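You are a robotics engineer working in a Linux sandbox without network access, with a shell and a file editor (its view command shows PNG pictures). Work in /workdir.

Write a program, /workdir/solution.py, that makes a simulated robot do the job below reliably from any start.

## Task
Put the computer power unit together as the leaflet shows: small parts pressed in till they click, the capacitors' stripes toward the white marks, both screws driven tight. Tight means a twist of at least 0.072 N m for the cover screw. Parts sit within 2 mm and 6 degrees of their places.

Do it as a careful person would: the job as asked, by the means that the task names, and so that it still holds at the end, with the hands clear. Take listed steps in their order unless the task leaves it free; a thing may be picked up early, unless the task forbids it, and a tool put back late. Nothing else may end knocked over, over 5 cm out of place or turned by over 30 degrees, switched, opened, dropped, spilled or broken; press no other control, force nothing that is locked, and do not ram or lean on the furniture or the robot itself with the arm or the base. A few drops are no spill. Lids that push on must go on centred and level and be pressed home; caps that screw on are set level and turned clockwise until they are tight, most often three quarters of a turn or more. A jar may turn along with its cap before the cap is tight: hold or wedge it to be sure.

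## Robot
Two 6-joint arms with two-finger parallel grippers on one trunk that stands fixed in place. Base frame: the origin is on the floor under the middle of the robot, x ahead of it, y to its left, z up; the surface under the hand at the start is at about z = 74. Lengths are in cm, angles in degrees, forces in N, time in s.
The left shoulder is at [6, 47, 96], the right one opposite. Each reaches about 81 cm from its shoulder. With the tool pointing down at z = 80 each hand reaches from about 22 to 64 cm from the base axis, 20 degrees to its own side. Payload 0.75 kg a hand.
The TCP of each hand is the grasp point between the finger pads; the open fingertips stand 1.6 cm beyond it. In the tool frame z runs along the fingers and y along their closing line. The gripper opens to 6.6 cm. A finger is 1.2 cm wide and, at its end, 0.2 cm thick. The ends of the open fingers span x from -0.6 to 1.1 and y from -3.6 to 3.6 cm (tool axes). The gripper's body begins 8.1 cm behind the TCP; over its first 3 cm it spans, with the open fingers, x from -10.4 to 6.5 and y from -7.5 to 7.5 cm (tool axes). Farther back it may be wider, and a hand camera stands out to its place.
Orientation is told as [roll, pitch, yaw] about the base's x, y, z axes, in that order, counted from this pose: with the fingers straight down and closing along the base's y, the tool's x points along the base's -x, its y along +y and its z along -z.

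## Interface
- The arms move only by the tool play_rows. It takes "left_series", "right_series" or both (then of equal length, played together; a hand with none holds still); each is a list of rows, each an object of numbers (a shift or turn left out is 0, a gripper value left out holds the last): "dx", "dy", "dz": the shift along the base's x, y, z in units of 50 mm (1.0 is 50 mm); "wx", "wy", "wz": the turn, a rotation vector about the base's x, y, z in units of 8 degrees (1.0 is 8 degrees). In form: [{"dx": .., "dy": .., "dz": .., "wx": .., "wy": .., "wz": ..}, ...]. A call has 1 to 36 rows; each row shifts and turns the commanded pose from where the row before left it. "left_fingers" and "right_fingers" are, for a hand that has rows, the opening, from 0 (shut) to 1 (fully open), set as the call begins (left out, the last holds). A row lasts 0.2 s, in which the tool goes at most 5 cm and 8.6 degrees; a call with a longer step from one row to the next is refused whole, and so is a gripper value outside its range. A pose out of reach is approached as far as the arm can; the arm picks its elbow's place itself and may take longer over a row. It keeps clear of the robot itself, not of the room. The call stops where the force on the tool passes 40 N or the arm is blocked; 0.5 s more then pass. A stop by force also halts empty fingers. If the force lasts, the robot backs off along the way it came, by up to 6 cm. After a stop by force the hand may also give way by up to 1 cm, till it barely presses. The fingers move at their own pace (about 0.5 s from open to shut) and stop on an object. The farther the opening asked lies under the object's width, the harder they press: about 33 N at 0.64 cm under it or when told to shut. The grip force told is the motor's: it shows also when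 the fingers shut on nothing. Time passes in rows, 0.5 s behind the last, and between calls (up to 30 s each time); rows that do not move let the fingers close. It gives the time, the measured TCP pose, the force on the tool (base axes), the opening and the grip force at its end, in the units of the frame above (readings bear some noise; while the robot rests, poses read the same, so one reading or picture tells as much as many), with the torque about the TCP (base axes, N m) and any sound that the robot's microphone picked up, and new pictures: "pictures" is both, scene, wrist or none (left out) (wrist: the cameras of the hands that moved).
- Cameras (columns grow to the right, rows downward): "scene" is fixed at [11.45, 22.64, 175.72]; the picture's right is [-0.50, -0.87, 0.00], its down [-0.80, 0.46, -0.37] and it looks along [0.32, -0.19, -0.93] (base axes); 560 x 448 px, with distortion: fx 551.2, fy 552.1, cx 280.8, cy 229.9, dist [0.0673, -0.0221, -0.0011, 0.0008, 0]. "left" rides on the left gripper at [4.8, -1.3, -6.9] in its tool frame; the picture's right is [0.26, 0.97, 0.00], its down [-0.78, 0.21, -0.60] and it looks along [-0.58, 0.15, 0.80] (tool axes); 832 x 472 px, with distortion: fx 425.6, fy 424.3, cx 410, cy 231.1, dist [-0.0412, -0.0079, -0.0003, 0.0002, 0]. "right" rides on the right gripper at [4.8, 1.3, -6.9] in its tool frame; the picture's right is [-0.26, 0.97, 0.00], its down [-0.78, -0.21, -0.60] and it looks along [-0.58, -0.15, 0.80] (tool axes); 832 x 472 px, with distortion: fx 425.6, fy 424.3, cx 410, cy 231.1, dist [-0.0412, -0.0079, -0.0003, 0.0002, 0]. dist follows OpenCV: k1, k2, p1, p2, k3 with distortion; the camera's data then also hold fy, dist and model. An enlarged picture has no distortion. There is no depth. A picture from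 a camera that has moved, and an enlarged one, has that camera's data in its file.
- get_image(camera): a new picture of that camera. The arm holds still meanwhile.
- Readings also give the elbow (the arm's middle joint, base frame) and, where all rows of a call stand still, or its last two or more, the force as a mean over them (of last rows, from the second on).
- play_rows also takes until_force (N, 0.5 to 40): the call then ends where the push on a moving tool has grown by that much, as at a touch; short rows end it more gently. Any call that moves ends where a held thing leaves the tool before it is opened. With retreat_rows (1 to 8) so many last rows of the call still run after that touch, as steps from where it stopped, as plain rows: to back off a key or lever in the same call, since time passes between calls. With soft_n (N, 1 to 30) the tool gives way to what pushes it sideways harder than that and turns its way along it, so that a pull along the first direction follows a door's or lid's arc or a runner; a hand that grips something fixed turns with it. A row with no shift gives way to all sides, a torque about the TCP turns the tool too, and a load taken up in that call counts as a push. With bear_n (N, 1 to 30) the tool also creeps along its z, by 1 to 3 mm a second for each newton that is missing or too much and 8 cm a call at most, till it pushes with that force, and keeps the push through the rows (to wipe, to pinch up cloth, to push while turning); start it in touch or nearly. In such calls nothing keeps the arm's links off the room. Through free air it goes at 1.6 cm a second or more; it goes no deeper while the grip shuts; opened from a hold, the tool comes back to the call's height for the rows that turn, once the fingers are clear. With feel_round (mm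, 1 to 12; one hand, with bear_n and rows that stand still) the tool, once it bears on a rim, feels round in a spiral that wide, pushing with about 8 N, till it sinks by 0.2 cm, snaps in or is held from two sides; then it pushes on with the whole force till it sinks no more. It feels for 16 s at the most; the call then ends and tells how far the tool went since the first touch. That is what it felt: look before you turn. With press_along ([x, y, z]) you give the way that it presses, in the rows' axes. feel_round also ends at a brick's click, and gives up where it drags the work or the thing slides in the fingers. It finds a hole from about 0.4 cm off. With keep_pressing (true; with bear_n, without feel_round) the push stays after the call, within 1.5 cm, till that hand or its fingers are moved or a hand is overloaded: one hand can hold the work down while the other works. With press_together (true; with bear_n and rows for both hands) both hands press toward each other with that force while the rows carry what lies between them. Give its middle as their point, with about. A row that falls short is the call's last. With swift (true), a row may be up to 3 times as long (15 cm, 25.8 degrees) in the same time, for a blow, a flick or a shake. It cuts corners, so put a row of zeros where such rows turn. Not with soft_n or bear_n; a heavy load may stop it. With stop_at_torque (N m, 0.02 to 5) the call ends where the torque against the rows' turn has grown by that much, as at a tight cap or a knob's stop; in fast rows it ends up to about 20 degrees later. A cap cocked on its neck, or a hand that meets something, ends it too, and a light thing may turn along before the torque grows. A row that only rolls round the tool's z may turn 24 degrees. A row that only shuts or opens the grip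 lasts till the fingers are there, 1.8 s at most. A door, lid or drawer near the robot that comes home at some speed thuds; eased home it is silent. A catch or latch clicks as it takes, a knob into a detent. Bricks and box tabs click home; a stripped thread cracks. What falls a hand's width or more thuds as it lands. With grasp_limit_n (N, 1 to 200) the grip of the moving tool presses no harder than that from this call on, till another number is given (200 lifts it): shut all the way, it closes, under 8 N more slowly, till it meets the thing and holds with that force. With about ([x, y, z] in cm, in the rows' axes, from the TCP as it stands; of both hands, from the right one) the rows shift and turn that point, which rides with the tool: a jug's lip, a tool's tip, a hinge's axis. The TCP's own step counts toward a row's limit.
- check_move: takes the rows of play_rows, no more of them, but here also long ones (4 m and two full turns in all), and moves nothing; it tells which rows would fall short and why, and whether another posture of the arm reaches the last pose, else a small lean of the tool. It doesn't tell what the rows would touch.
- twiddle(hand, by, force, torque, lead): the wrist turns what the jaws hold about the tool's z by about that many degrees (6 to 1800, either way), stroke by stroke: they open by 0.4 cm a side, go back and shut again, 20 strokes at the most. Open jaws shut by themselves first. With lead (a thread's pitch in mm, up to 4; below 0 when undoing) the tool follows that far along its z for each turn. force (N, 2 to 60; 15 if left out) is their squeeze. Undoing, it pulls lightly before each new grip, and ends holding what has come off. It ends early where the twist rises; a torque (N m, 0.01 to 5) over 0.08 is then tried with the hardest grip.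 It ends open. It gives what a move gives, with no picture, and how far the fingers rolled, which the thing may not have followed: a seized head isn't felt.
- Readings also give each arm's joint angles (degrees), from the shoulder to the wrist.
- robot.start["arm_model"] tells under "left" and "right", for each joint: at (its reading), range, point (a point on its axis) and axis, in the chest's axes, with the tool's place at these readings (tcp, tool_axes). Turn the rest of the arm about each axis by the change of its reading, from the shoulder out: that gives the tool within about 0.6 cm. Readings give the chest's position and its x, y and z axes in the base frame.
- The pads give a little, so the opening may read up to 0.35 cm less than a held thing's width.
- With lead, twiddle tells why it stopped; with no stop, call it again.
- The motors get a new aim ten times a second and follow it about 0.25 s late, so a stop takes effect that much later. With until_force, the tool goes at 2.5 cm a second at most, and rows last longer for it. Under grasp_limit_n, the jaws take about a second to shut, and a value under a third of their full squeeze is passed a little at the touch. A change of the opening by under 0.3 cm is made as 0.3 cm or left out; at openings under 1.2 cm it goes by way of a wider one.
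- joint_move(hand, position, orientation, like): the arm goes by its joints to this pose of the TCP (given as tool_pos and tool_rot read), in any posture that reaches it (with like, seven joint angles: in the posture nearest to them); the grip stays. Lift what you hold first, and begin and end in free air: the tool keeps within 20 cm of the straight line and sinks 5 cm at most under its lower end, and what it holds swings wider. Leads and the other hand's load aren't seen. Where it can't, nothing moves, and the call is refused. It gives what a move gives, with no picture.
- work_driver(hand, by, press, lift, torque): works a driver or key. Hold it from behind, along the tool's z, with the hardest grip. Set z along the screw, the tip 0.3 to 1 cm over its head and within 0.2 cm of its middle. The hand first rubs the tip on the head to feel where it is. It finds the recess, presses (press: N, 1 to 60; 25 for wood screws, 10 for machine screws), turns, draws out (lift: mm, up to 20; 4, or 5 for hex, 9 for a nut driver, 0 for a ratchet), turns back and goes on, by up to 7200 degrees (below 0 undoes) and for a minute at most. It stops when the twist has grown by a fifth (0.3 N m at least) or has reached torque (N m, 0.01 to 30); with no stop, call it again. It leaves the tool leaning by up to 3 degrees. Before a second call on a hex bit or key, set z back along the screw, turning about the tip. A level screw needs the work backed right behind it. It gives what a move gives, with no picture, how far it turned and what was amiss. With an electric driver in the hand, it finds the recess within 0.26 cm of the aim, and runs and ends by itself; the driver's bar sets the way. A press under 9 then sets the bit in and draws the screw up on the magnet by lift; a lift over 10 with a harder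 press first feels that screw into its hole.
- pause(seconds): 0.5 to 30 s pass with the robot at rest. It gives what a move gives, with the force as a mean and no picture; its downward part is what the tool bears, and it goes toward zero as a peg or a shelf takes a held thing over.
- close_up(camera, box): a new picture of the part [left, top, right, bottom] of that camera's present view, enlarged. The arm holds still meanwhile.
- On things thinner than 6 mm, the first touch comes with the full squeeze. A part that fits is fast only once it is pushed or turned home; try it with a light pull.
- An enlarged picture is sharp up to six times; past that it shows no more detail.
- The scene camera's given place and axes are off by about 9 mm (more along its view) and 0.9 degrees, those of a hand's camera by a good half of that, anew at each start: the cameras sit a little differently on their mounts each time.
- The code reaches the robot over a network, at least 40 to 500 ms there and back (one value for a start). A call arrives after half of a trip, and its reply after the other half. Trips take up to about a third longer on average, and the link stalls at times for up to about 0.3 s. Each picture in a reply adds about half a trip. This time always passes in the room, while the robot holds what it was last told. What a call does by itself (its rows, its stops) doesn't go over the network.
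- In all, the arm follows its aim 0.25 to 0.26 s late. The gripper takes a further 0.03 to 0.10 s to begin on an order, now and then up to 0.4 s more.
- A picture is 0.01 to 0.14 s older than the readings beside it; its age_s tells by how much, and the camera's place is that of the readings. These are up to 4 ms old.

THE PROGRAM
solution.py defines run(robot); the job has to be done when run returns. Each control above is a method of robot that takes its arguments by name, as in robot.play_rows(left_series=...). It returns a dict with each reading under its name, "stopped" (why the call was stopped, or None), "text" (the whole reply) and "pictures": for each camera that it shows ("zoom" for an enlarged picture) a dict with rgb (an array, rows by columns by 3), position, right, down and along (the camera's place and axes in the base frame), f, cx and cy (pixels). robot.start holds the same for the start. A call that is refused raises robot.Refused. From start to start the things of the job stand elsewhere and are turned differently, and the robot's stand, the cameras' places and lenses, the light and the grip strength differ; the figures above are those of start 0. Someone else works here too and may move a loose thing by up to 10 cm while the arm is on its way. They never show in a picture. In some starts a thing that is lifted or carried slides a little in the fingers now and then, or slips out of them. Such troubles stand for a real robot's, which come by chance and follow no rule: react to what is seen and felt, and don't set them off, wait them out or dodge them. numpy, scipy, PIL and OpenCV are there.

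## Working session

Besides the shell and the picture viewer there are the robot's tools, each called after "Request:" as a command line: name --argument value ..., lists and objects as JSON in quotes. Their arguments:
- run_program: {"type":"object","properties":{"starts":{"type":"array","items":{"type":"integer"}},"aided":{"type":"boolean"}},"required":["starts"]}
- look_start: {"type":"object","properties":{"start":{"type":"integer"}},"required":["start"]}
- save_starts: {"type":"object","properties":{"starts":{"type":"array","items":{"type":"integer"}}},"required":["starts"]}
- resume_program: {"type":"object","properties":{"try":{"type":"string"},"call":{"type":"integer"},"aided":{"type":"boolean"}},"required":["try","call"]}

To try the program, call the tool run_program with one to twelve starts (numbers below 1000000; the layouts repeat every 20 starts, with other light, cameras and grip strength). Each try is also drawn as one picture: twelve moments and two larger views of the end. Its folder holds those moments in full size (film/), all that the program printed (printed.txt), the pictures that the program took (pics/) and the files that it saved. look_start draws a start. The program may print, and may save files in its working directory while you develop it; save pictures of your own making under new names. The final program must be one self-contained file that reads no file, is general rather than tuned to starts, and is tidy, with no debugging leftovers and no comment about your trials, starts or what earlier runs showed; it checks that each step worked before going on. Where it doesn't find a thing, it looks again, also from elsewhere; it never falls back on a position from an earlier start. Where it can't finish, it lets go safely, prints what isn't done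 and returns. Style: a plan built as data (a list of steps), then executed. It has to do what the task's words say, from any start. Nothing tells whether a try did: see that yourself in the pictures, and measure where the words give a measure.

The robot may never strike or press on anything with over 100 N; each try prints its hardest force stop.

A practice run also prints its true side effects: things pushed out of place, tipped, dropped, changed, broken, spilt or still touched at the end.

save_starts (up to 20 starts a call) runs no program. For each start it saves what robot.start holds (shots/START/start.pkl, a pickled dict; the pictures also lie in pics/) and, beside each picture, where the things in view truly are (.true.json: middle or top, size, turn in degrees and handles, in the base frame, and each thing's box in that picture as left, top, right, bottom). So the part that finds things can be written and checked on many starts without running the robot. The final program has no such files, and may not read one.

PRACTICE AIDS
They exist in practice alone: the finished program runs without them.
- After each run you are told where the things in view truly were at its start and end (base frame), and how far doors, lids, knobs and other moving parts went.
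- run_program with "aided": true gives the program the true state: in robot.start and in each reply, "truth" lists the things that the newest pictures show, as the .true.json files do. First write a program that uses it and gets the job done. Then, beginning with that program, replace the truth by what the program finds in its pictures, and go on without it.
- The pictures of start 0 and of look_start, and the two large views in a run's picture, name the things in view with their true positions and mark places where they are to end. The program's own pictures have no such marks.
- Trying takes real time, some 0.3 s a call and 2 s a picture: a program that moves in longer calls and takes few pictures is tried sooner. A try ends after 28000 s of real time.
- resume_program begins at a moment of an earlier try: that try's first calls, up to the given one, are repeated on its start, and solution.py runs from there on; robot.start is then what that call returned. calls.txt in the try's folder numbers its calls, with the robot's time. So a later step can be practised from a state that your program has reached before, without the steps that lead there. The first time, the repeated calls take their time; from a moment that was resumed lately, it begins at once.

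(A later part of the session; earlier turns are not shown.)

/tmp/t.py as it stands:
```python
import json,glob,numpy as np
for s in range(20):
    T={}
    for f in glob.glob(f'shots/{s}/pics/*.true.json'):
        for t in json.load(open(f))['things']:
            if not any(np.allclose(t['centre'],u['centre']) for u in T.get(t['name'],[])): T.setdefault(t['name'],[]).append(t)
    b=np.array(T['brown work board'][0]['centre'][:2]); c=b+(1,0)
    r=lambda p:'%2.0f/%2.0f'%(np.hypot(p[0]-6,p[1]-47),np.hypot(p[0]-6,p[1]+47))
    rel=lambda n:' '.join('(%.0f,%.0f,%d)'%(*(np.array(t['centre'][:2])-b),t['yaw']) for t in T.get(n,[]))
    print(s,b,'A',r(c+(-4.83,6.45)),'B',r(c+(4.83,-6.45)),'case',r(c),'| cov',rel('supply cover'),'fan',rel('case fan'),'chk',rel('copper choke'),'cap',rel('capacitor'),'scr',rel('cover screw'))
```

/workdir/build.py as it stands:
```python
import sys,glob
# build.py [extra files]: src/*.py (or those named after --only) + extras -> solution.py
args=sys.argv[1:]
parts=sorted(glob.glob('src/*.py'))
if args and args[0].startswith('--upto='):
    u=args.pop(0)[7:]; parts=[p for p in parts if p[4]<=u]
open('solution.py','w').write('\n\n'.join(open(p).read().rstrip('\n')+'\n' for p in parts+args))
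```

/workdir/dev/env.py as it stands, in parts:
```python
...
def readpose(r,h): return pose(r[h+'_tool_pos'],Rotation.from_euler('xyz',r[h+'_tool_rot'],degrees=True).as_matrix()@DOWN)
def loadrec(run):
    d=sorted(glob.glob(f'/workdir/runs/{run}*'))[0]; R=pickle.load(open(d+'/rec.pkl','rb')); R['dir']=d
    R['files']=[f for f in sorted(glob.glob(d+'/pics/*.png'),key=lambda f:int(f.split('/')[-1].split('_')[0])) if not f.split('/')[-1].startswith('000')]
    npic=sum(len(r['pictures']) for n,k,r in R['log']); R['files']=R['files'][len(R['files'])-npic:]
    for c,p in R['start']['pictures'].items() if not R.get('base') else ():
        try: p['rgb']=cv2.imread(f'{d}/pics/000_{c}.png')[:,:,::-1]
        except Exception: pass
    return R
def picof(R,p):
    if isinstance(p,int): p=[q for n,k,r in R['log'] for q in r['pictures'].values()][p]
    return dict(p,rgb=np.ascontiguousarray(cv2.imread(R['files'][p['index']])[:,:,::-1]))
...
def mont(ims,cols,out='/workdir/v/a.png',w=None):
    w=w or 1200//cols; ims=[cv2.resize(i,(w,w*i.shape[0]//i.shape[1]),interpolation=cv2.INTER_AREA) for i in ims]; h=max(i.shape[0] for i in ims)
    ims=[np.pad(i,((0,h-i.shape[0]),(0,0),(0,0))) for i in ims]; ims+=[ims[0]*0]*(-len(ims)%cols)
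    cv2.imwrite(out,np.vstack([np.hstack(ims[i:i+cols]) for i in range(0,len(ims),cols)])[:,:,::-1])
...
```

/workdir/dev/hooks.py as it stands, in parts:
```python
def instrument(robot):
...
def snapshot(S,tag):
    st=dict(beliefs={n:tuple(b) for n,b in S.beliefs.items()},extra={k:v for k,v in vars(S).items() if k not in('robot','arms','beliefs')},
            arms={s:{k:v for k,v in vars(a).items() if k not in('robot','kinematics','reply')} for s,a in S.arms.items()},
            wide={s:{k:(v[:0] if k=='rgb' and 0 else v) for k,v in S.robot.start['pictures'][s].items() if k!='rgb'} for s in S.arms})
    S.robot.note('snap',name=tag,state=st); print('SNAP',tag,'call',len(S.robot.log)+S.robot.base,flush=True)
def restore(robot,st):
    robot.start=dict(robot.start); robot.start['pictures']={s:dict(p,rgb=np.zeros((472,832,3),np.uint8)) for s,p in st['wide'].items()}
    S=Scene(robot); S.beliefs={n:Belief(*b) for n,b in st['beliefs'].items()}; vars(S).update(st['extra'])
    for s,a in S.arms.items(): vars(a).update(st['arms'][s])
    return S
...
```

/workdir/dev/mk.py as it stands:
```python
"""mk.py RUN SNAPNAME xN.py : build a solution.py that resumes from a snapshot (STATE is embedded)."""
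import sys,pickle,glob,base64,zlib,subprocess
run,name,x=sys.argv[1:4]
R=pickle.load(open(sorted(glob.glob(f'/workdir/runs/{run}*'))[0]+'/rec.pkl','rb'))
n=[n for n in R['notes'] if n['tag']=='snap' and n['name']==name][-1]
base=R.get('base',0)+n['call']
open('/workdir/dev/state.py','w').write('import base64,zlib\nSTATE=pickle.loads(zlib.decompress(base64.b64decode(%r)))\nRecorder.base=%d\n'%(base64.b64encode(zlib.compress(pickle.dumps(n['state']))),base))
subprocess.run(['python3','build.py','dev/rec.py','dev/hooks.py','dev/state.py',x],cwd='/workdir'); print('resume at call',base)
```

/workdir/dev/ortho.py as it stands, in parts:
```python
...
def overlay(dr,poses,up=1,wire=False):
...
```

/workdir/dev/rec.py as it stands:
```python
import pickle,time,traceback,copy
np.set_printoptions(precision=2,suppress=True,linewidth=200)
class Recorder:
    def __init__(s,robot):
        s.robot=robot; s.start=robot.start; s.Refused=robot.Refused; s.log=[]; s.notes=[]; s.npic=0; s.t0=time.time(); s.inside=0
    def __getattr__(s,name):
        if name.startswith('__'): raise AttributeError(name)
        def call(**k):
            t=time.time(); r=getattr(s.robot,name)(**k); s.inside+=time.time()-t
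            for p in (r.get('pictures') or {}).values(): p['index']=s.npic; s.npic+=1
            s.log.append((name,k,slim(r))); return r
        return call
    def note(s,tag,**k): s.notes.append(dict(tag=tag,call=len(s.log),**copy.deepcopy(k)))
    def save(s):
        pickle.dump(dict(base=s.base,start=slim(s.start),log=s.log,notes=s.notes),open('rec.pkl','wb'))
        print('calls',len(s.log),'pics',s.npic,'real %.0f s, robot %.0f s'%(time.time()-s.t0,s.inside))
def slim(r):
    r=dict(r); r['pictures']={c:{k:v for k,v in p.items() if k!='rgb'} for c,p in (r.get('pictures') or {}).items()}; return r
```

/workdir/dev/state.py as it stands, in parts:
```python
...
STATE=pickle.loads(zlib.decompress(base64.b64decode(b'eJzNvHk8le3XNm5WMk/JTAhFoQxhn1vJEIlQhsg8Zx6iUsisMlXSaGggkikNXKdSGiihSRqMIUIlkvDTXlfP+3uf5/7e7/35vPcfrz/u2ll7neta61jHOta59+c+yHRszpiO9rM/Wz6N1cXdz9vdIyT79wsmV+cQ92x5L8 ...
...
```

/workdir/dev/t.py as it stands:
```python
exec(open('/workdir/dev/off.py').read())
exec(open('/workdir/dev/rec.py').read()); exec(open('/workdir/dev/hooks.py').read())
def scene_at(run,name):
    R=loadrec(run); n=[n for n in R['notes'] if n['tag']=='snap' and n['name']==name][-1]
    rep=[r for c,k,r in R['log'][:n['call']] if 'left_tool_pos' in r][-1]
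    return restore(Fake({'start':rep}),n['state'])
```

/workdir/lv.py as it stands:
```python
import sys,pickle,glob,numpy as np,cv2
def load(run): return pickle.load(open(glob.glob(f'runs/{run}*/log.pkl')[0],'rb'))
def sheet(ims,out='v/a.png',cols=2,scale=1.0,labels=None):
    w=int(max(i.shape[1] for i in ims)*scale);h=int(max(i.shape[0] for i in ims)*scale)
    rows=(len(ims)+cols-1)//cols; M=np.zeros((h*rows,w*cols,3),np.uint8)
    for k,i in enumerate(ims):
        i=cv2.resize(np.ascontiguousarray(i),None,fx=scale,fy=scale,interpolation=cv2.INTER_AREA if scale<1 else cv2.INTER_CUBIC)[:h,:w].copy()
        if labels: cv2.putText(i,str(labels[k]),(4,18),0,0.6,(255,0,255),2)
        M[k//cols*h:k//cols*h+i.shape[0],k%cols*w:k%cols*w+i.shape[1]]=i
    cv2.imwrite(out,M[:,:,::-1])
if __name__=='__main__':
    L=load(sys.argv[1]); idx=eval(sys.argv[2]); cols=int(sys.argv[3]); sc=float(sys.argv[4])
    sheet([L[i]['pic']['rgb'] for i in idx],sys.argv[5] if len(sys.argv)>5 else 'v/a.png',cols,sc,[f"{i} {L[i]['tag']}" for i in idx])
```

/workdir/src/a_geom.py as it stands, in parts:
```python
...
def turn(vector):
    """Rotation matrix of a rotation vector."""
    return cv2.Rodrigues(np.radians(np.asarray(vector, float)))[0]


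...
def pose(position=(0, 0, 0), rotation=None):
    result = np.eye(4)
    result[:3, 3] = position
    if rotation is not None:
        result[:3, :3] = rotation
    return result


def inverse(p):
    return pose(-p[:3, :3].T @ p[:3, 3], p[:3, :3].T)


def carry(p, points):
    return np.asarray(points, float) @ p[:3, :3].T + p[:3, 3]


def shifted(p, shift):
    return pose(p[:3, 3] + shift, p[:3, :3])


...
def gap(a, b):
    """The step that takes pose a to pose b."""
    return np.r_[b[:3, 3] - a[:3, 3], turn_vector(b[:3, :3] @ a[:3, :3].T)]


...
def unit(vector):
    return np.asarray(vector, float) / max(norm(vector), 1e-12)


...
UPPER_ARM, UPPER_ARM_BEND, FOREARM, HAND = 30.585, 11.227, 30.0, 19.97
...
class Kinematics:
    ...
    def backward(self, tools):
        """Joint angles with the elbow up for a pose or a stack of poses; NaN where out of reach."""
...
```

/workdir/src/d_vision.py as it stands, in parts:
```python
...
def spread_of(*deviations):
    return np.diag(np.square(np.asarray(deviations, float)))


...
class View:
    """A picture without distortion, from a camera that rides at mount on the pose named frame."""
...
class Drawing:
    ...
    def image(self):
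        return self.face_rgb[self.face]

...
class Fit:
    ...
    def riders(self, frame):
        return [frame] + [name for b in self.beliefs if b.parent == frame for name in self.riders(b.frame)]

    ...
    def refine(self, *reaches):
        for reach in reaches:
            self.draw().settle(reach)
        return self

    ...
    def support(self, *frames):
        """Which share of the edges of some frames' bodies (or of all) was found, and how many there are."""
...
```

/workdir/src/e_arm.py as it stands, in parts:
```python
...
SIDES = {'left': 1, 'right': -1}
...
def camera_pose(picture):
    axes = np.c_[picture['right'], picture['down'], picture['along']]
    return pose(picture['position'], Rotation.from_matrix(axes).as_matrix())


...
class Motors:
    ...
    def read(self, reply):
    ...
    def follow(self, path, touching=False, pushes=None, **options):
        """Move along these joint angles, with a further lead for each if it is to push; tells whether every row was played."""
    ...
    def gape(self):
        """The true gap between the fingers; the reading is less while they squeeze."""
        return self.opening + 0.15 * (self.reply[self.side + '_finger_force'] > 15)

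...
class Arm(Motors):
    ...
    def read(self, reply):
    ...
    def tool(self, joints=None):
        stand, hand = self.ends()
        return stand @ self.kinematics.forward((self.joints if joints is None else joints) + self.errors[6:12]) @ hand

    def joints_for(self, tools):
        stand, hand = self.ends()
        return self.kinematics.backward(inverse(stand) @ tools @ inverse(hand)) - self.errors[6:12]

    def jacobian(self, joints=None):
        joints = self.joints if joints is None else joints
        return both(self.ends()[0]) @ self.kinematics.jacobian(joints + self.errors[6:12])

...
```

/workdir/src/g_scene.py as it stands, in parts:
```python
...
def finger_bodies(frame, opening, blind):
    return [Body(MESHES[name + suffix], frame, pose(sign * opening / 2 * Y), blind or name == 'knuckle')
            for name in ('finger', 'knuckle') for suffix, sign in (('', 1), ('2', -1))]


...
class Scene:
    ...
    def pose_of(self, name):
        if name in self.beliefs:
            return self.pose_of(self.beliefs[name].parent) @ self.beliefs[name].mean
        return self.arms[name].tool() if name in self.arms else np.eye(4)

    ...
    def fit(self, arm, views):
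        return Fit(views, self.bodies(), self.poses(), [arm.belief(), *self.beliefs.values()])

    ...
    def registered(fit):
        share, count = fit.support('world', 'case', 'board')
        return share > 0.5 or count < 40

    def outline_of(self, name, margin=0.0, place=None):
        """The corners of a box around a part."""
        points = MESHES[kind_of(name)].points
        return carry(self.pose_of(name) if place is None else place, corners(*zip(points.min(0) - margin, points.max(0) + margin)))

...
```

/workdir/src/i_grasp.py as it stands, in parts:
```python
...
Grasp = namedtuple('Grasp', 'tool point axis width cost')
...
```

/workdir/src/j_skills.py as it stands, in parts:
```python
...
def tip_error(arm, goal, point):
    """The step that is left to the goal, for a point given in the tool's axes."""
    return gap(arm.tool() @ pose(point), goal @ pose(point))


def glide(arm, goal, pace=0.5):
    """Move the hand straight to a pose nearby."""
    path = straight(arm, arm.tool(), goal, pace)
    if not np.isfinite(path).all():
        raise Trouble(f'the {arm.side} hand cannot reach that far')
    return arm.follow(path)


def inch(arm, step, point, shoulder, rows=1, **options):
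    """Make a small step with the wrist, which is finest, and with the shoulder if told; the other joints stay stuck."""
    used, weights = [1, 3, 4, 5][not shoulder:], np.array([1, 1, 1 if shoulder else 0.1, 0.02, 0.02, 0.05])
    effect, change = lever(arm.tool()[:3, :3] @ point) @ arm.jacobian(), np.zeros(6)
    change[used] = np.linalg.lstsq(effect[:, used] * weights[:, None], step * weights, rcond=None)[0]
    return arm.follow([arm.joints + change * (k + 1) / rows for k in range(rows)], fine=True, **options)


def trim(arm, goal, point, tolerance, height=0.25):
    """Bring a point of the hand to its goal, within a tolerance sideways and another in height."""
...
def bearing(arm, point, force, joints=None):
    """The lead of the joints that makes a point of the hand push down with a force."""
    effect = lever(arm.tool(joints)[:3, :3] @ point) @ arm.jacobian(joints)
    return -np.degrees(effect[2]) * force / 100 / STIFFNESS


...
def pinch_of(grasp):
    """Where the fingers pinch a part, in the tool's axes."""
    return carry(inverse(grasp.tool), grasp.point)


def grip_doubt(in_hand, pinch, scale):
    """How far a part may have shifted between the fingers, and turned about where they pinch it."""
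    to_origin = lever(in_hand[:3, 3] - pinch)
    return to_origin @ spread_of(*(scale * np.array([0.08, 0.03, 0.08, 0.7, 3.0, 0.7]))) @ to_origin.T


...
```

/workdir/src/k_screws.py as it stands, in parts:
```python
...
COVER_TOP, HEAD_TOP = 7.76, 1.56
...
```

View /workdir/v/a.png

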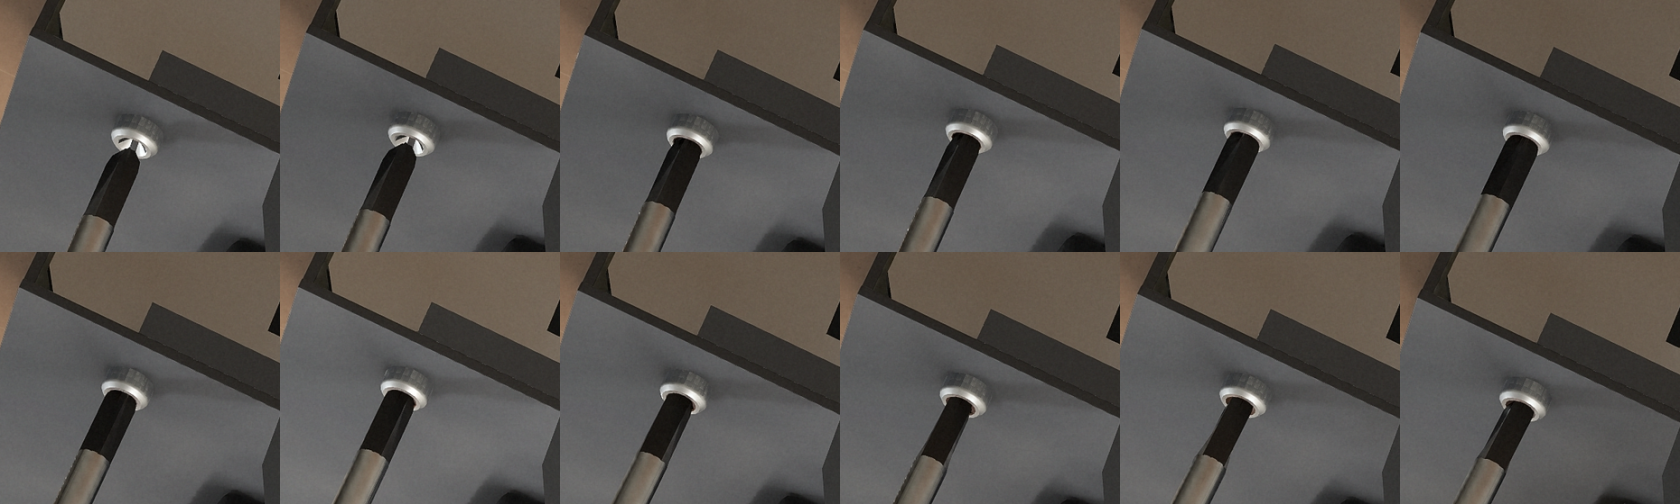

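```bash
cd /workdir; export OMP_NUM_THREADS=1 OPENBLAS_NUM_THREADS=1
python3 - <<'E'
p='/workdir/src/g_scene.py'; t=open(p).read()
t=t.replace("""        share, count = fit.support('world', 'case', 'board')
""","""        share, count = fit.support('world', *fit.riders('case'))
""")
open(p,'w').write(t)
E
cat > dev/x19.py <<'E'
def extra(a): return [l[:90] for l in a.reply['text'].split('\n') if not l.startswith(('left','right','time','chest','stops so'))]
def truth(robot):
    T=robot.log[-1][2].get('truth') or []
    return [(t['centre'][2],t['yaw']) for t in T if 'r screw' in t['name'] and t['centre'][2]>80]
def run(robot):
    robot=Recorder(robot); instrument(robot)
    try:
        S=restore(robot,STATE); name='screw 1'; a=S.arms['right']; L=S.arms['left']; az=S.x['az']; grasp=Grasp(*S.x['grasp'])
        head=lambda: carry(S.pose_of(name),(0,0,HEAD_TOP))
        def goal(az,dz):
            inh=S.beliefs['driver'].mean; up=inh[:3,2]; y=unit(Y-up*up[1]); Rr=turn(az*Z)@np.array([np.cross(y,up),y,up])
            return pose(head()+dz*Z-Rr@inh[:3,3],Rr)
        def look(k=0.3):
            b=S.beliefs['driver']; S.beliefs['driver']=b._replace(spread=b.spread+grip_doubt(b.mean,pinch_of(grasp),k)+spread_of(.04,.04,.04,.1,.1,.1))
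            tip=S.pose_of('driver')[:3,3]
            f=S.look(L,np.vstack([S.outline_of(name,1.0),tip+3*Z]),False,held='driver'); return 'sup %.2f'%f.support('driver')[0],S.pose_of('driver')[:3,3]-tip,S.pose_of('driver')[:3,3]-head(),truth(robot)
        tip=lambda: S.beliefs['driver'].mean[:3,3]
        def swing(z0,z1,dz,F):
            path=a.joints_for(np.array([goal(z,dz) for z in np.linspace(z0,z1,int(abs(z1-z0)/2.5)+1)[1:]]))
            return a.follow(path,F>0,np.array([bearing(a,tip(),F,j) for j in path]))
        print(*look(0.7))
        for s in range(4):
            a.follow([a.joints]*3,True); glide(a,shifted(a.tool(),1.0*Z)); swing(az-80,az,0.8,0)
            if s==0:
                for k in range(4): swing(az-20*k,az-20*k-20,0.8,0); print('  air',k,a.force,a.reply['right_moment'])
                swing(az-80,az,0.8,0)
            print('back',*look()); trim(a,goal(az,0.3),tip(),0.05,0.2); print('above',*look(0.05)); trim(a,goal(az,0.15),tip(),0.05,0.2)
            inch(a,tip_error(a,goal(az,-0.4),tip()),tip(),True,4,touching=True)
            a.follow([a.joints]*3,True,np.array([bearing(a,tip(),10)]*3)); print('pressed',*look())
            for k in range(4):
                ok=swing(az-20*k,az-20*k-20,-0.35,10); m=a.reply['right_moment']; e=extra(a); print(' ',s,k,ok,'%.0f'%gap(goal(az,0),a.tool())[5],a.force,m,e,*look()[2:])
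            snapshot(S,'stroke%d'%s)
    except Exception: traceback.print_exc(); snapshot(S,'error')
    robot.save()
E
python3 dev/mk.py 032 turned dev/x19.py
```

```text
resume at call 800
```

Request:
resume_program --try "032_start0" --call 800 --aided true

```text
start 0: the program ran to its end; ended at 1987 s after 119 calls; force stops 0; side effects: psu driver is still touched; picture: runs/033_start0/film.png
truly, at the start (base frame, cm): supply board middle [48.5, 22.6, 78.6], turned -90.0 degrees; case fan middle [35.4, 37.4, 79.2], turned 164.0 degrees; supply cover middle [47.4, -17.9, 79.8], turned 69.0 degrees; ceramic fuse middle [31.0, 22.5, 76.3], turned -90.0 degrees; copper choke middle [43.6, 37.6, 75.8], turned -58.0 degrees; control card middle [31.0, 32.0, 77.8], turned -90.0 degrees; capacitor middle [32.5, -3.2, 76.3], turned 76.0 degrees; capacitor middle [52.4, 41.1, 76.3], turned -55.0 degrees; cover screw middle [37.7, -4.1, 75.5], turned -167.0 degrees; cover screw middle [35.2, -19.8, 75.5], turned 155.0 degrees; cross screwdriver middle [33.8, -25.9, 85.4], turned -115.0 degrees; steel supply case middle [43.5, 5.4, 79.3], turned -90.0 degrees; brown work board middle [42.5, 5.5, 78.3], turned -90.0 degrees; power unit leaflet middle [72.1, 3.7, 87.3], turned -86.0 degrees
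truly, at the end (base frame, cm): supply board middle [43.4, 6.0, 78.3], turned -90.0 degrees; supply cover middle [43.5, 5.5, 80.5], turned 90.0 degrees; copper choke middle [42.9, 9.0, 78.1], turned 90.0 degrees; capacitor middle [47.8, 8.7, 78.3], turned -92.0 degrees; capacitor middle [47.7, 5.2, 78.3], turned -90.0 degrees; cover screw middle [37.7, -4.1, 75.5], turned -167.0 degrees; cover screw middle [38.7, 11.9, 83.3], turned -54.0 degrees; cross screwdriver middle [39.8, 12.7, 91.9], turned 14.0 degrees; steel supply case middle [43.5, 5.3, 79.3], turned -90.0 degrees; brown work board middle [42.5, 5.5, 78.3], turned -90.0 degrees; power unit leaflet middle [72.1, 3.7, 87.3], turned -86.0 degrees
 -0.11 -0.29 -0.34 -0.5   0.19]
above sup 0.92 [0. 0. 0.] [-0.03  0.11  0.59] [(83.3, -54.0)]
pressed sup 0.79 [0. 0. 0.] [ 0.28 -0.44 -0.43] [(83.3, -54.0)]
  0 0 True -19 [7.5 8.7 7. ] [0.04, 0.13, 0.12] [] [-0.32 -1.13 -0.46] [(83.3, -54.0)]
  0 1 True -40 [5.1 9.8 5. ] [0.19, 0.12, 0.06] [] [-0.44 -0.29 -0.41] [(83.3, -54.0)]
  0 2 True -60 [-5.  -8.5  6.2] [0.39, -0.01, 0.15] [] [-1.19 -0.49 -0.46] [(83.3, -54.0)]
  0 3 True -80 [ -3.  -10.6   6.8] [0.53, -0.08, 0.26] [] [-1.79 -0.14 -0.52] [(83.3, -54.0)]
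SNAP stroke0 call 834
back sup 0.92 [0. 0. 0.] [-0.64  0.09  0.63] [(83.3, -54.0)]
    trim 9 [-0.1  -0.11 -0.45 -0.49  0.4  -0.54]
above sup 0.92 [0. 0. 0.] [0.1  0.11 0.75] [(83.3, -54.0)]
pressed sup 0.90 [0. 0. 0.] [ 0.45 -1.88 -2.84] [(83.3, -54.0)]
  1 0 True -19 [12.9 15.5 -1.6] [-0.02, 0.0, 0.14] [] [ 0.16 -2.01 -3.33] [(83.3, -54.0)]
  1 1 True -40 [ 5.7  8.8 -3.2] [0.1, -0.07, 0.05] [] [-0.32 -1.12 -1.54] [(83.3, -54.0)]
  1 2 True -61 [ -5.7 -13.3  -1.9] [0.4, 0.11, 0.19] [] [-1.84 -1.05 -2.84] [(83.3, -54.0)]
  1 3 True -80 [ -6.1 -16.7  -3.6] [0.74, 0.12, 0.4] [] [-2.54 -0.34 -2.71] [(83.3, -54.0)]
SNAP stroke1 call 861
back sup 0.64 [0. 0. 0.] [-0.63 -0.05  0.79] [(83.3, -54.0)]
    trim 9 [ 0.05 -0.07 -0.43 -0.43  0.1  -0.53]
above sup 0.63 [0. 0. 0.] [-0.05  0.07  0.73] [(83.3, -54.0)]
    trim 9 [ 0.1  -0.02 -0.06 -0.05 -0.32 -0.16]
pressed sup 0.90 [0. 0. 0.] [ 0.54 -2.1  -3.07] [(83.3, -54.0)]
  2 0 True -19 [12.2 14.  -1. ] [-0.13, 0.05, 0.17] [] [-0.31 -2.22 -3.37] [(83.3, -54.0)]
  2 1 True -41 [ 5.3  8.1 -3.1] [0.1, -0.08, 0.07] [] [-0.3  -1.06 -1.5 ] [(83.3, -54.0)]
  2 2 True -62 [ -3.8 -11.9  -0.4] [0.06, 0.01, 0.17] [] [-0.99 -2.04 -3.15] [(83.3, -54.0)]
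  2 3 True -80 [ -5.4 -16.9  -3.5] [0.54, 0.04, 0.35] [] [-2.36 -0.54 -2.84] [(83.3, -54.0)]
SNAP stroke2 call 897
back sup 0.66 [0. 0. 0.] [-0.9  -0.11  0.73] [(83.3, -54.0)]
    trim 6 [ 0.02 -0.02  0.09 -0.12 -0.52  0.01]
above sup 0.65 [0. 0. 0.] [-0.02  0.02  0.21] [(83.3, -54.0)]
pressed sup 0.78 [0. 0. 0.] [ 0.54 -2.05 -2.96] [(83.3, -54.0)]
  3 0 True -19 [12.7 14.6 -1.7] [-0.07, 0.08, 0.17] [] [-0.46 -2.18 -3.5 ] [(83.3, -54.0)]
  3 1 True -40 [ 4.5  8.4 -3.2] [0.14, -0.05, 0.09] [] [-0.27 -1.2  -1.52] [(83.3, -54.0)]
  3 2 True -62 [ -6.7 -15.6  -2. ] [0.1, -0.01, 0.13] [] [-1.16 -2.03 -3.24] [(83.3, -54.0)]
  3 3 True -80 [ -5.4 -17.3  -3.4] [0.53, 0.05, 0.41] [] [-2.39 -0.7  -3.13] [(83.3, -54.0)]
SNAP stroke3 call 919
calls 119 pics 29 real 315 s, robot 284 s
```

```bash
cd /workdir; cat runs/033_start0/printed.txt | cut -c1-200
```

```text
sup 0.92 [0. 0. 0.] [-0.8  -0.27 -0.35] [(83.3, -54.0)]
  air 0 [12.2 15.7 -0.4] [-0.12, 0.07, 0.17]
  air 1 [ 4.1  6.  -3.5] [0.13, -0.1, 0.08]
  air 2 [ -5.6 -15.4  -1.9] [0.09, 0.0, 0.11]
  air 3 [ -3.  -11.8  -2.4] [-0.03, 0.06, 0.12]
back sup 0.92 [0. 0. 0.] [-0.63 -0.06  0.67] [(83.3, -54.0)]
    trim 9 [ 0.03 -0.11 -0.29 -0.34 -0.5   0.19]
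above sup 0.92 [0. 0. 0.] [-0.03  0.11  0.59] [(83.3, -54.0)]
pressed sup 0.79 [0. 0. 0.] [ 0.28 -0.44 -0.43] [(83.3, -54.0)]
  0 0 True -19 [7.5 8.7 7. ] [0.04, 0.13, 0.12] [] [-0.32 -1.13 -0.46] [(83.3, -54.0)]
  0 1 True -40 [5.1 9.8 5. ] [0.19, 0.12, 0.06] [] [-0.44 -0.29 -0.41] [(83.3, -54.0)]
  0 2 True -60 [-5.  -8.5  6.2] [0.39, -0.01, 0.15] [] [-1.19 -0.49 -0.46] [(83.3, -54.0)]
  0 3 True -80 [ -3.  -10.6   6.8] [0.53, -0.08, 0.26] [] [-1.79 -0.14 -0.52] [(83.3, -54.0)]
SNAP stroke0 call 834
back sup 0.92 [0. 0. 0.] [-0.64  0.09  0.63] [(83.3, -54.0)]
    trim 9 [-0.1  -0.11 -0.45 -0.49  0.4  -0.54]
above sup 0.92 [0. 0. 0.] [0.1  0.11 0.75] [(83.3, -54.0)]
pressed sup 0.90 [0. 0. 0.] [ 0.45 -1.88 -2.84] [(83.3, -54.0)]
  1 0 True -19 [12.9 15.5 -1.6] [-0.02, 0.0, 0.14] [] [ 0.16 -2.01 -3.33] [(83.3, -54.0)]
  1 1 True -40 [ 5.7  8.8 -3.2] [0.1, -0.07, 0.05] [] [-0.32 -1.12 -1.54] [(83.3, -54.0)]
  1 2 True -61 [ -5.7 -13.3  -1.9] [0.4, 0.11, 0.19] [] [-1.84 -1.05 -2.84] [(83.3, -54.0)]
  1 3 True -80 [ -6.1 -16.7  -3.6] [0.74, 0.12, 0.4] [] [-2.54 -0.34 -2.71] [(83.3, -54.0)]
SNAP stroke1 call 861
back sup 0.64 [0. 0. 0.] [-0.63 -0.05  0.79] [(83.3, -54.0)]
    trim 9 [ 0.05 -0.07 -0.43 -0.43  0.1  -0.53]
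above sup 0.63 [0. 0. 0.] [-0.05  0.07  0.73] [(83.3, -54.0)]
    trim 9 [ 0.1  -0.02 -0.06 -0.05 -0.32 -0.16]
pressed sup 0.90 [0. 0. 0.] [ 0.54 -2.1  -3.07] [(83.3, -54.0)]
  2 0 True -19 [12.2 14.  -1. ] [-0.13, 0.05, 0.17] [] [-0.31 -2.22 -3.37] [(83.3, -54.0)]
  2 1 True -41 [ 5.3  8.1 -3.1] [0.1, -0.08, 0.07] [] [-0.3  -1.06 -1.5 ] [(83.3, -54.0)]
  2 2 True -62 [ -3.8 -11.9  -0.4] [0.06, 0.01, 0.17] [] [-0.99 -2.04 -3.15] [(83.3, -54.0)]
  2 3 True -80 [ -5.4 -16.9  -3.5] [0.54, 0.04, 0.35] [] [-2.36 -0.54 -2.84] [(83.3, -54.0)]
SNAP stroke2 call 897
back sup 0.66 [0. 0. 0.] [-0.9  -0.11  0.73] [(83.3, -54.0)]
    trim 6 [ 0.02 -0.02  0.09 -0.12 -0.52  0.01]
above sup 0.65 [0. 0. 0.] [-0.02  0.02  0.21] [(83.3, -54.0)]
pressed sup 0.78 [0. 0. 0.] [ 0.54 -2.05 -2.96] [(83.3, -54.0)]
  3 0 True -19 [12.7 14.6 -1.7] [-0.07, 0.08, 0.17] [] [-0.46 -2.18 -3.5 ] [(83.3, -54.0)]
  3 1 True -40 [ 4.5  8.4 -3.2] [0.14, -0.05, 0.09] [] [-0.27 -1.2  -1.52] [(83.3, -54.0)]
  3 2 True -62 [ -6.7 -15.6  -2. ] [0.1, -0.01, 0.13] [] [-1.16 -2.03 -3.24] [(83.3, -54.0)]
  3 3 True -80 [ -5.4 -17.3  -3.4] [0.53, 0.05, 0.41] [] [-2.39 -0.7  -3.13] [(83.3, -54.0)]
SNAP stroke3 call 919
calls 119 pics 29 real 315 s, robot 284 s
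```

```bash
cd /workdir; export OMP_NUM_THREADS=1 OPENBLAS_NUM_THREADS=1; rm -f v/a.png; cat > /tmp/a.py <<'E'
exec(open('/workdir/dev/t.py').read())
S=scene_at('032','turned'); print({n:b.parent for n,b in S.beliefs.items()})
R=loadrec('033'); L=S.arms['left']
v=View(picof(R,0),'left',L.mount,[b for h in S.arms.values() for b in finger_bodies(h.side,h.gape(),True)])
f=S.fit(L,[v]).refine(10,6,4); print({k:np.array(f.support(k)) for k in f.poses if f.support(k)[1]>0}, S.registered(f), f.riders('case'))
mont([overlay(f.drawings[0],f.poses),f.drawings[0].image().astype(np.uint8)],2,w=832)
E
python3 /tmp/a.py
```

```text
{'case': 'world', 'board': 'case', 'fuse': 'board', 'card': 'board', 'driver': 'right', 'fan': 'case', 'capacitor 1': 'board', 'choke': 'board', 'cover': 'case', 'capacitor 2': 'board', 'screw 1': 'cover', 'screw 2': 'world'}
{'world': array([  0.08, 171.95]), 'case': array([ 0. , 24.5]), 'driver': array([ 0.31, 99.2 ]), 'cover': array([  0.23, 223.5 ]), 'screw 1': array([ 0.32, 23.8 ])} False ['case', 'board', 'fuse', 'card', 'capacitor 1', 'choke', 'capacitor 2', 'fan', 'cover', 'screw 1']
```

View /workdir/v/a.png

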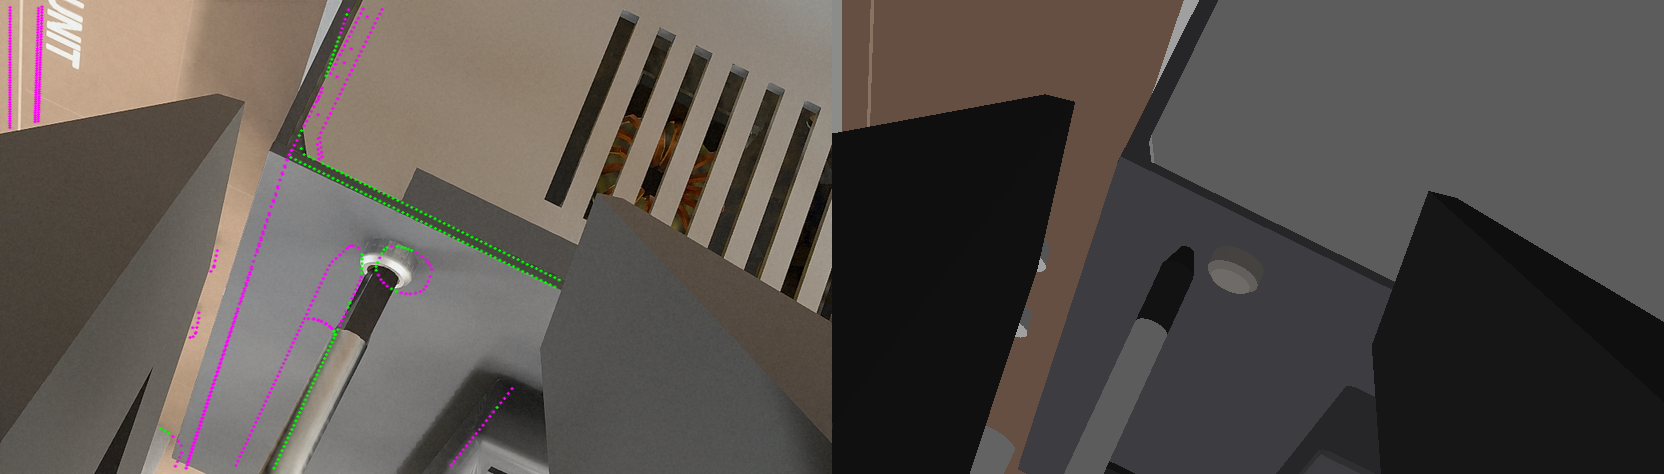

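```bash
cd /workdir; export OMP_NUM_THREADS=1 OPENBLAS_NUM_THREADS=1; cat > /tmp/a.py <<'E'
exec(open('/workdir/dev/env.py').read())
R0=loadrec('014'); M={s:inverse(readpose(R0['start'],s))@camera_pose(R0['start']['pictures'][s]) for s in SIDES}
np.set_printoptions(precision=3)
for run in ('032','021'):
    R=loadrec(run); last={}; k=0
    for n,kw,r in R['log']:
        for s in SIDES:
            if s+'_series' in kw: last[s]=readpose(r,s)
        if n in('close_up','get_image') and kw['camera'] in last:
            s=kw['camera']; p=list(r['pictures'].values())[0]; k+=1
            if k<22 and (run=='032' or k%2): print(run,n,s,gap(last[s],camera_pose(p)@inverse(M[s])),'left_tool_pos' in r)
print({k:v for k,v in p.items() if k!='rgb'})
E
python3 /tmp/a.py
```

```text
032 get_image right [ 0.04   0.02  -0.042  0.073 -0.04   0.014] False
032 close_up right [ 0.041  0.02  -0.05   0.062 -0.033  0.02 ] False
032 close_up right [ 0.069  0.013 -0.05   0.119 -0.063 -0.006] False
032 close_up right [ 0.101  0.018 -0.012  0.129 -0.045 -0.063] False
032 get_image left [-0.029  0.016 -0.037  0.159  0.02   0.056] False
032 close_up left [-0.03   0.017 -0.05   0.176  0.028  0.052] False
032 get_image left [ 0.02   0.013 -0.06   0.124 -0.072 -0.042] False
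032 close_up left [ 0.032  0.013 -0.049  0.121 -0.092 -0.036] False
032 close_up left [ 0.096  0.041 -0.01   0.067 -0.232  0.009] False
032 close_up left [ 0.142  0.04   0.003  0.049 -0.291  0.034] False
032 close_up left [ 0.218  0.03   0.014  0.043 -0.337  0.057] False
032 close_up left [ 0.253  0.029  0.017  0.03  -0.372  0.079] False
032 close_up left [ 0.277  0.029  0.019  0.017 -0.401  0.094] False
032 close_up left [ 0.292  0.049  0.04   0.012 -0.417  0.125] False
032 close_up left [ 0.314  0.049  0.041  0.004 -0.431  0.14 ] False
032 close_up left [ 0.327  0.058  0.042 -0.003 -0.445  0.152] False
032 close_up left [ 0.339  0.058  0.043 -0.009 -0.447  0.164] False
032 close_up left [ 0.35   0.068  0.034 -0.015 -0.455  0.174] False
032 close_up left [ 0.37   0.057  0.028 -0.043 -0.462  0.17 ] False
032 close_up left [ 0.381  0.066  0.018 -0.047 -0.462  0.177] False
032 close_up left [ 0.383  0.066  0.019 -0.052 -0.463  0.187] False
021 get_image left [-0.017  0.041 -0.067 -0.151 -0.173 -0.056] False
021 close_up left [ 0.014  0.033  0.014 -0.05  -0.12   0.021] False
021 get_image left [-0.009  0.026 -0.043  0.135 -0.018  0.021] False
021 get_image left [-0.022  0.015 -0.064  0.186 -0.011  0.024] False
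021 get_image left [-0.003  0.054 -0.034 -0.127 -0.134  0.074] False
021 close_up left [ 0.007  0.051 -0.014 -0.078 -0.134 -0.019] False
021 get_image left [-0.017  0.039 -0.04   0.133 -0.065 -0.052] False
021 close_up left [-0.018 -0.009 -0.025  0.167 -0.106 -0.022] False
021 close_up left [-0.002  0.009 -0.001  0.172 -0.077 -0.01 ] FalseTraceback (most recent call last):
  File "/tmp/a.py", line 8, in <module>
    if s+'_series' in kw: last[s]=readpose(r,s)
                                  ~~~~~~~~^^^^^
  File "<string>", line 8, in readpose
KeyError: 'left_tool_pos'
```

```bash
cd /workdir; export OMP_NUM_THREADS=1 OPENBLAS_NUM_THREADS=1; cat > /tmp/a.py <<'E'
exec(open('/workdir/dev/t.py').read())
S=scene_at('032','turned'); a=S.arms['right']; R=loadrec('033'); tip=S.beliefs['driver'].mean[:3,3]
for i,(n,kw,r) in enumerate(R['log'][:30]):
    if n=='play_rows':
        q=a.kinematics.backward(readpose(r,'right')); rows=kw['right_series']
        print(i,len(rows),np.array([sum(x[k] for x in rows) for k in('dx','dy','dz')])*5,q,carry(a.tool(q),tip),r['right_force'])
    else: print(i,n)
E
python3 /tmp/a.py
```

```text
0 close_up
1 4 [0.86 0.26 3.22] [ 71.08  48.84  38.45 -41.58  64.9   59.25] [-4.44  6.29  8.5 ] [-3.6, -9.8, 1.3]
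2 5 [-0.12 -0.2   0.81] [ 71.38  50.03  35.95 -41.08  66.86  58.02] [-4.75  6.16  8.5 ] [-5.4, -18.9, -7.0]
3 33 [0.67 0.29 2.11] [ 49.35  50.59  31.86  42.82  67.88 -56.87] [-4.04  5.93  9.94] [-6.4, -5.8, -0.9]
4 9 [-0.75  0.42  0.93] [ 54.31  38.21  55.67  31.13  43.01 -41.24] [-3.63  6.41  9.54] [12.2, 15.7, -0.4]
5 9 [-0.04 -0.14 -0.22] [60.47 34.97 60.96 -0.76 34.67  0.73] [-3.89  6.27  9.72] [4.1, 6.0, -3.5]
6 9 [ 0.26  0.06 -1.73] [ 66.09  38.23  55.44 -29.55  44.68  40.  ] [-3.91  6.28  9.69] [-5.6, -15.4, -1.9]
7 9 [-0.16  0.01 -0.2 ] [ 70.49  49.41  35.21 -40.16  65.99  56.55] [-3.95  6.4   9.63] [-3.0, -11.8, -2.4]
8 33 [0.31 0.13 0.94] [ 49.78  51.39  31.28  43.24  67.81 -56.67] [-4.6   6.4   9.52] [-14.3, -15.5, -4.0]
9 close_up
10 4 [-0.5  -0.01  1.13] [ 49.74  49.14  36.64  43.82  64.18 -60.57] [-3.8   6.47  9.05] [18.0, 19.6, 1.8]
11 4 [-0.06 -0.02 -0.  ] [ 49.77  49.09  36.57  43.67  64.63 -59.3 ] [-4.2   6.27  9.06] [7.6, 8.4, -2.2]
12 4 [0.08 0.08 0.08] [ 49.79  49.04  36.68  43.93  64.01 -60.25] [-3.89  6.58  9.18] [8.9, 11.4, -1.2]
13 4 [-0.04 -0.08 -0.09] [ 49.79  48.99  36.75  43.43  64.2  -60.15] [-3.81  6.34  9.06] [16.4, 19.4, 2.3]
14 4 [-0.08  0.06  0.1 ] [ 49.82  48.65  37.39  44.19  64.   -60.3 ] [-4.18  6.49  9.2 ] [8.2, 9.3, -1.3]
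15 4 [ 0.19  0.03 -0.02] [ 49.82  48.75  36.95  43.8   63.84 -60.71] [-3.74  6.58  9.33] [14.3, 16.0, 0.1]
16 4 [-0.09 -0.06 -0.05] [ 49.84  48.73  36.05  43.77  64.72 -59.75] [-4.04  6.57  9.84] [-6.9, -7.9, -4.8]
17 6 [ 0.2   0.13 -1.91] [ 49.84  49.48  36.6   43.56  63.77 -60.14] [-3.76  6.53  8.68] [5.0, 6.1, 2.6]
18 5 [-0.29 -0.2   2.21] [ 49.83  48.91  36.58  43.68  64.69 -59.97] [-4.12  6.33  9.25] [-0.1, -0.4, -5.2]
19 4 [0.11 0.07 0.06] [ 49.83  48.91  36.44  43.78  64.23 -59.68] [-4.    6.57  9.44] [6.1, 6.1, -3.0]
20 close_up
21 5 [ 0.09  0.09 -2.19] [ 49.87  48.79  37.56  43.95  63.84 -60.78] [-4.04  6.43  8.88] [-4.7, -5.7, -1.4]
22 4 [0.21 0.11 0.08] [ 49.87  48.73  37.68  43.68  63.31 -59.71] [-3.98  6.45  8.89] [-12.0, -14.5, -3.4]
23 7 [-0.12  0.03 -0.43] [ 49.88  49.11  37.68  44.2   63.5  -61.65] [-3.9   6.57  8.52] [-11.6, -15.2, -3.4]
24 4 [ 0.28 -0.85 -3.27] [ 50.14  48.33  38.72  42.7   63.41 -61.8 ] [-3.69  6.02  8.41] [6.8, 7.9, 14.7]
25 close_up
26 9 [-0.54 -0.18  1.57] [ 54.6   37.59  57.99  30.35  43.19 -41.51] [-4.29  5.33  8.38] [7.5, 8.7, 7.0]
27 close_up
28 9 [0.27 0.17 0.05] [60.89 34.98 63.23 -1.19 32.79  1.13] [-4.41  6.17  8.43] [5.1, 9.8, 5.0]
29 close_up
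```

```bash
cd /workdir; export OMP_NUM_THREADS=1 OPENBLAS_NUM_THREADS=1; rm -f v/a.png; cat > /tmp/a.py <<'E'
exec(open('/workdir/dev/env.py').read())
R=loadrec('033'); mont([picof(R,i)['rgb'][150:400,250:530] for i in range(0,10)],5,w=280)
E
python3 /tmp/a.py
```

```text
(no output)
```

View /workdir/v/a.png

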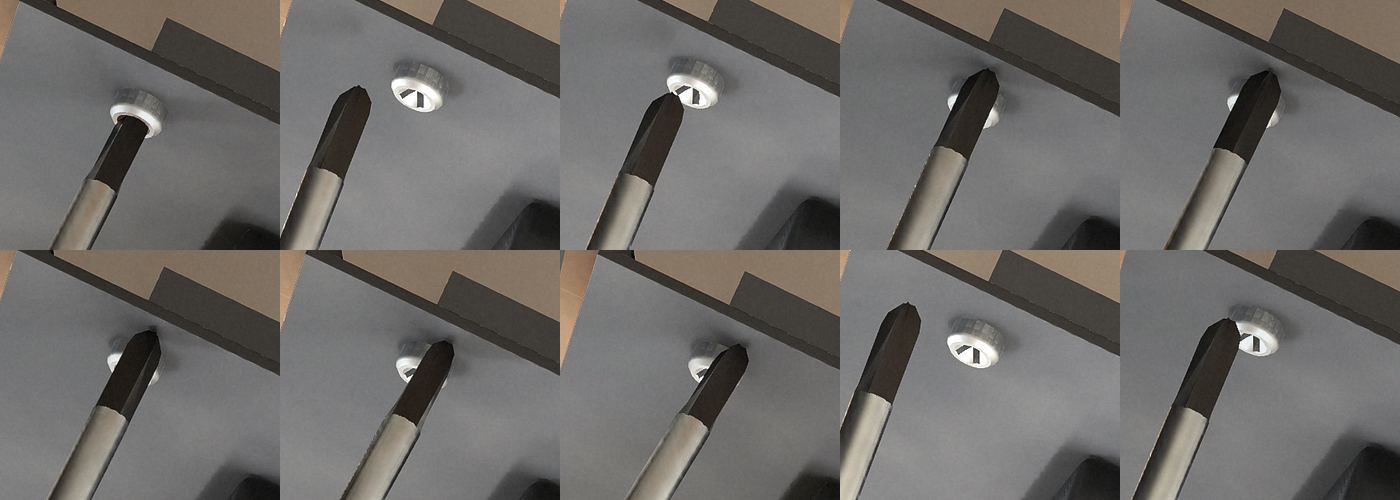

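```bash
cd /workdir; export OMP_NUM_THREADS=1 OPENBLAS_NUM_THREADS=1; cat > /tmp/a.py <<'E'
exec(open('/workdir/dev/t.py').read())
S=scene_at('032','above'); a=S.arms['right']; tip=S.beliefs['driver'].mean[:3,3]
def tw(r):
    P=readpose(r,'right'); t=P[:3,:3]@tip/100; w=-HAND*P[:3,2]/100; u=unit(t-w); F=np.array(r['right_force']); M=np.array(r['right_moment'])
    q=a.kinematics.backward(P); tau=np.r_[F,M]@(a.kinematics.jacobian(q)*np.r_[[57.3/100]*3,1,1,1][:,None])
    return (M+np.cross(-t,F))@u/u[2],tau,q
for run,lo,hi in(('032',24,60),('033',3,34)):
    R=loadrec(run)
    for i,(n,kw,r) in list(enumerate(R['log']))[lo:hi]:
        if n=='play_rows' and len(kw.get('right_series',[]))>4: T,tau,q=tw(r); print(run,i,'T %.2f'%T,tau,q[3:])
print([k for k in r]); print([r['text'] for n,k,r in R['log'] if n=='play_rows'][5])
E
python3 /tmp/a.py
```

```text
032 24 T 1.43 [ 2.36  1.99  3.6  -0.38  3.62 -0.12] [ 43.13  64.32 -60.01]
032 30 T -0.58 [-1.01 -5.51 -5.45  0.89 -2.6  -0.01] [ 37.29  51.82 -53.22]
032 32 T -0.30 [-1.01 -4.94 -5.28  0.59 -2.4  -0.07] [ 30.83  41.83 -42.03]
032 34 T 0.02 [-0.42 -4.67 -5.16  0.24 -2.34 -0.17] [ 18.16  34.89 -24.05]
032 36 T 0.32 [-0.36 -4.55 -5.43 -0.26 -2.65 -0.3 ] [-0.2  32.3   0.34]
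032 38 T 0.30 [-0.31 -5.53 -2.28 -0.5  -0.39 -0.36] [-17.05  37.64  22.89]
032 40 T 0.25 [-0.71 -6.71 -3.01 -0.88 -0.31 -0.43] [-29.15  44.06  40.59]
032 42 T 0.16 [-0.66 -8.6  -4.41 -1.41 -0.49 -0.38] [-36.16  53.77  51.39]
032 44 T 0.17 [-0.51 -8.82 -4.09 -1.63 -0.01 -0.5 ] [-39.83  65.28  58.16]
033 3 T 0.60 [1.74 0.17 1.16 0.06 1.67 0.03] [ 42.82  67.88 -56.87]
033 4 T -0.69 [-1.73  1.45 -2.6  -0.05 -2.67 -0.07] [ 31.13  43.01 -41.24]
033 5 T 0.04 [-0.32  2.55  0.25 -0.1  -0.57 -0.07] [-0.76 34.67  0.73]
033 6 T -0.66 [-1.77  0.39  3.2   0.1   2.59 -0.02] [-29.55  44.68  40.  ]
033 7 T -0.74 [-2.04  1.06  2.24  0.05  2.34 -0.09] [-40.16  65.99  56.55]
033 8 T 1.38 [ 3.13  1.47  3.35 -0.12  3.97  0.05] [ 43.24  67.81 -56.67]
033 17 T -0.53 [-0.85 -1.19 -1.68  0.19 -1.41  0.03] [ 43.56  63.77 -60.14]
033 18 T 0.04 [-0.08  3.27  1.95 -0.63  0.34 -0.06] [ 43.68  64.69 -59.97]
033 21 T 0.50 [ 0.85  0.5   1.25 -0.07  1.33 -0.  ] [ 43.95  63.84 -60.78]
033 23 T 1.28 [ 1.75  1.27  3.26 -0.33  3.43 -0.02] [ 44.2   63.5  -61.65]
033 26 T -0.47 [-1.38 -4.13 -4.82  0.55 -2.45  0.02] [ 30.35  43.19 -41.51]
033 28 T 0.00 [ 0.29 -3.03 -4.27  0.21 -2.31  0.11] [-1.19 32.79  1.13]
033 30 T -0.28 [ 0.3  -4.81 -1.43 -0.08  0.32  0.12] [-29.18  45.3   40.33]
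033 32 T -0.73 [-1.36 -5.35 -1.92 -0.85  0.93  0.17] [-39.19  67.63  57.24]
['stopped', 'text', '3.97 times; it has an f, cx and cy of its own', 'truth', 'pictures']
time: 1756.8
left_tool_pos: [38.44, 29.12, 93.49]
left_tool_rot: [-16.3, -34.6, -79.8]
left_force: [-0.7, -0.3, 1.2]
left_moment: [0.04, 0.01, 0.04]
left_gripper_width: 1.97
left_finger_force: 0.1
left_joint angles: [9.8, 9.4, 0.0, 111.3, 40.1, 70.3, -92.9]
left_elbow: [16.62, 45.19, 124.61]
right_tool_pos: [39.31, 11.05, 100.86]
right_tool_rot: [-0.8, -49.0, 39.8]
right_force: [-5.6, -15.4, -1.9]
right_moment: [0.09, 0.0, 0.11]
right_gripper_width: 3.2
right_finger_force: 32.7
right_joint angles: [66.1, 38.3, 0.0, 55.3, -29.5, 44.8, 39.9]
right_elbow: [15.39, -25.69, 115.89]
right joints allow a turn about the tool's z of: [130.0, -210.0]
chest position: [-0.01, 0.02, 96.01]
chest axes: [[1.0, 0.0, 0.0], [0.0, 1.0, 0.0], [0.0, 0.0, 1.0]]
stops so far: 1, the hardest at 40 N
```

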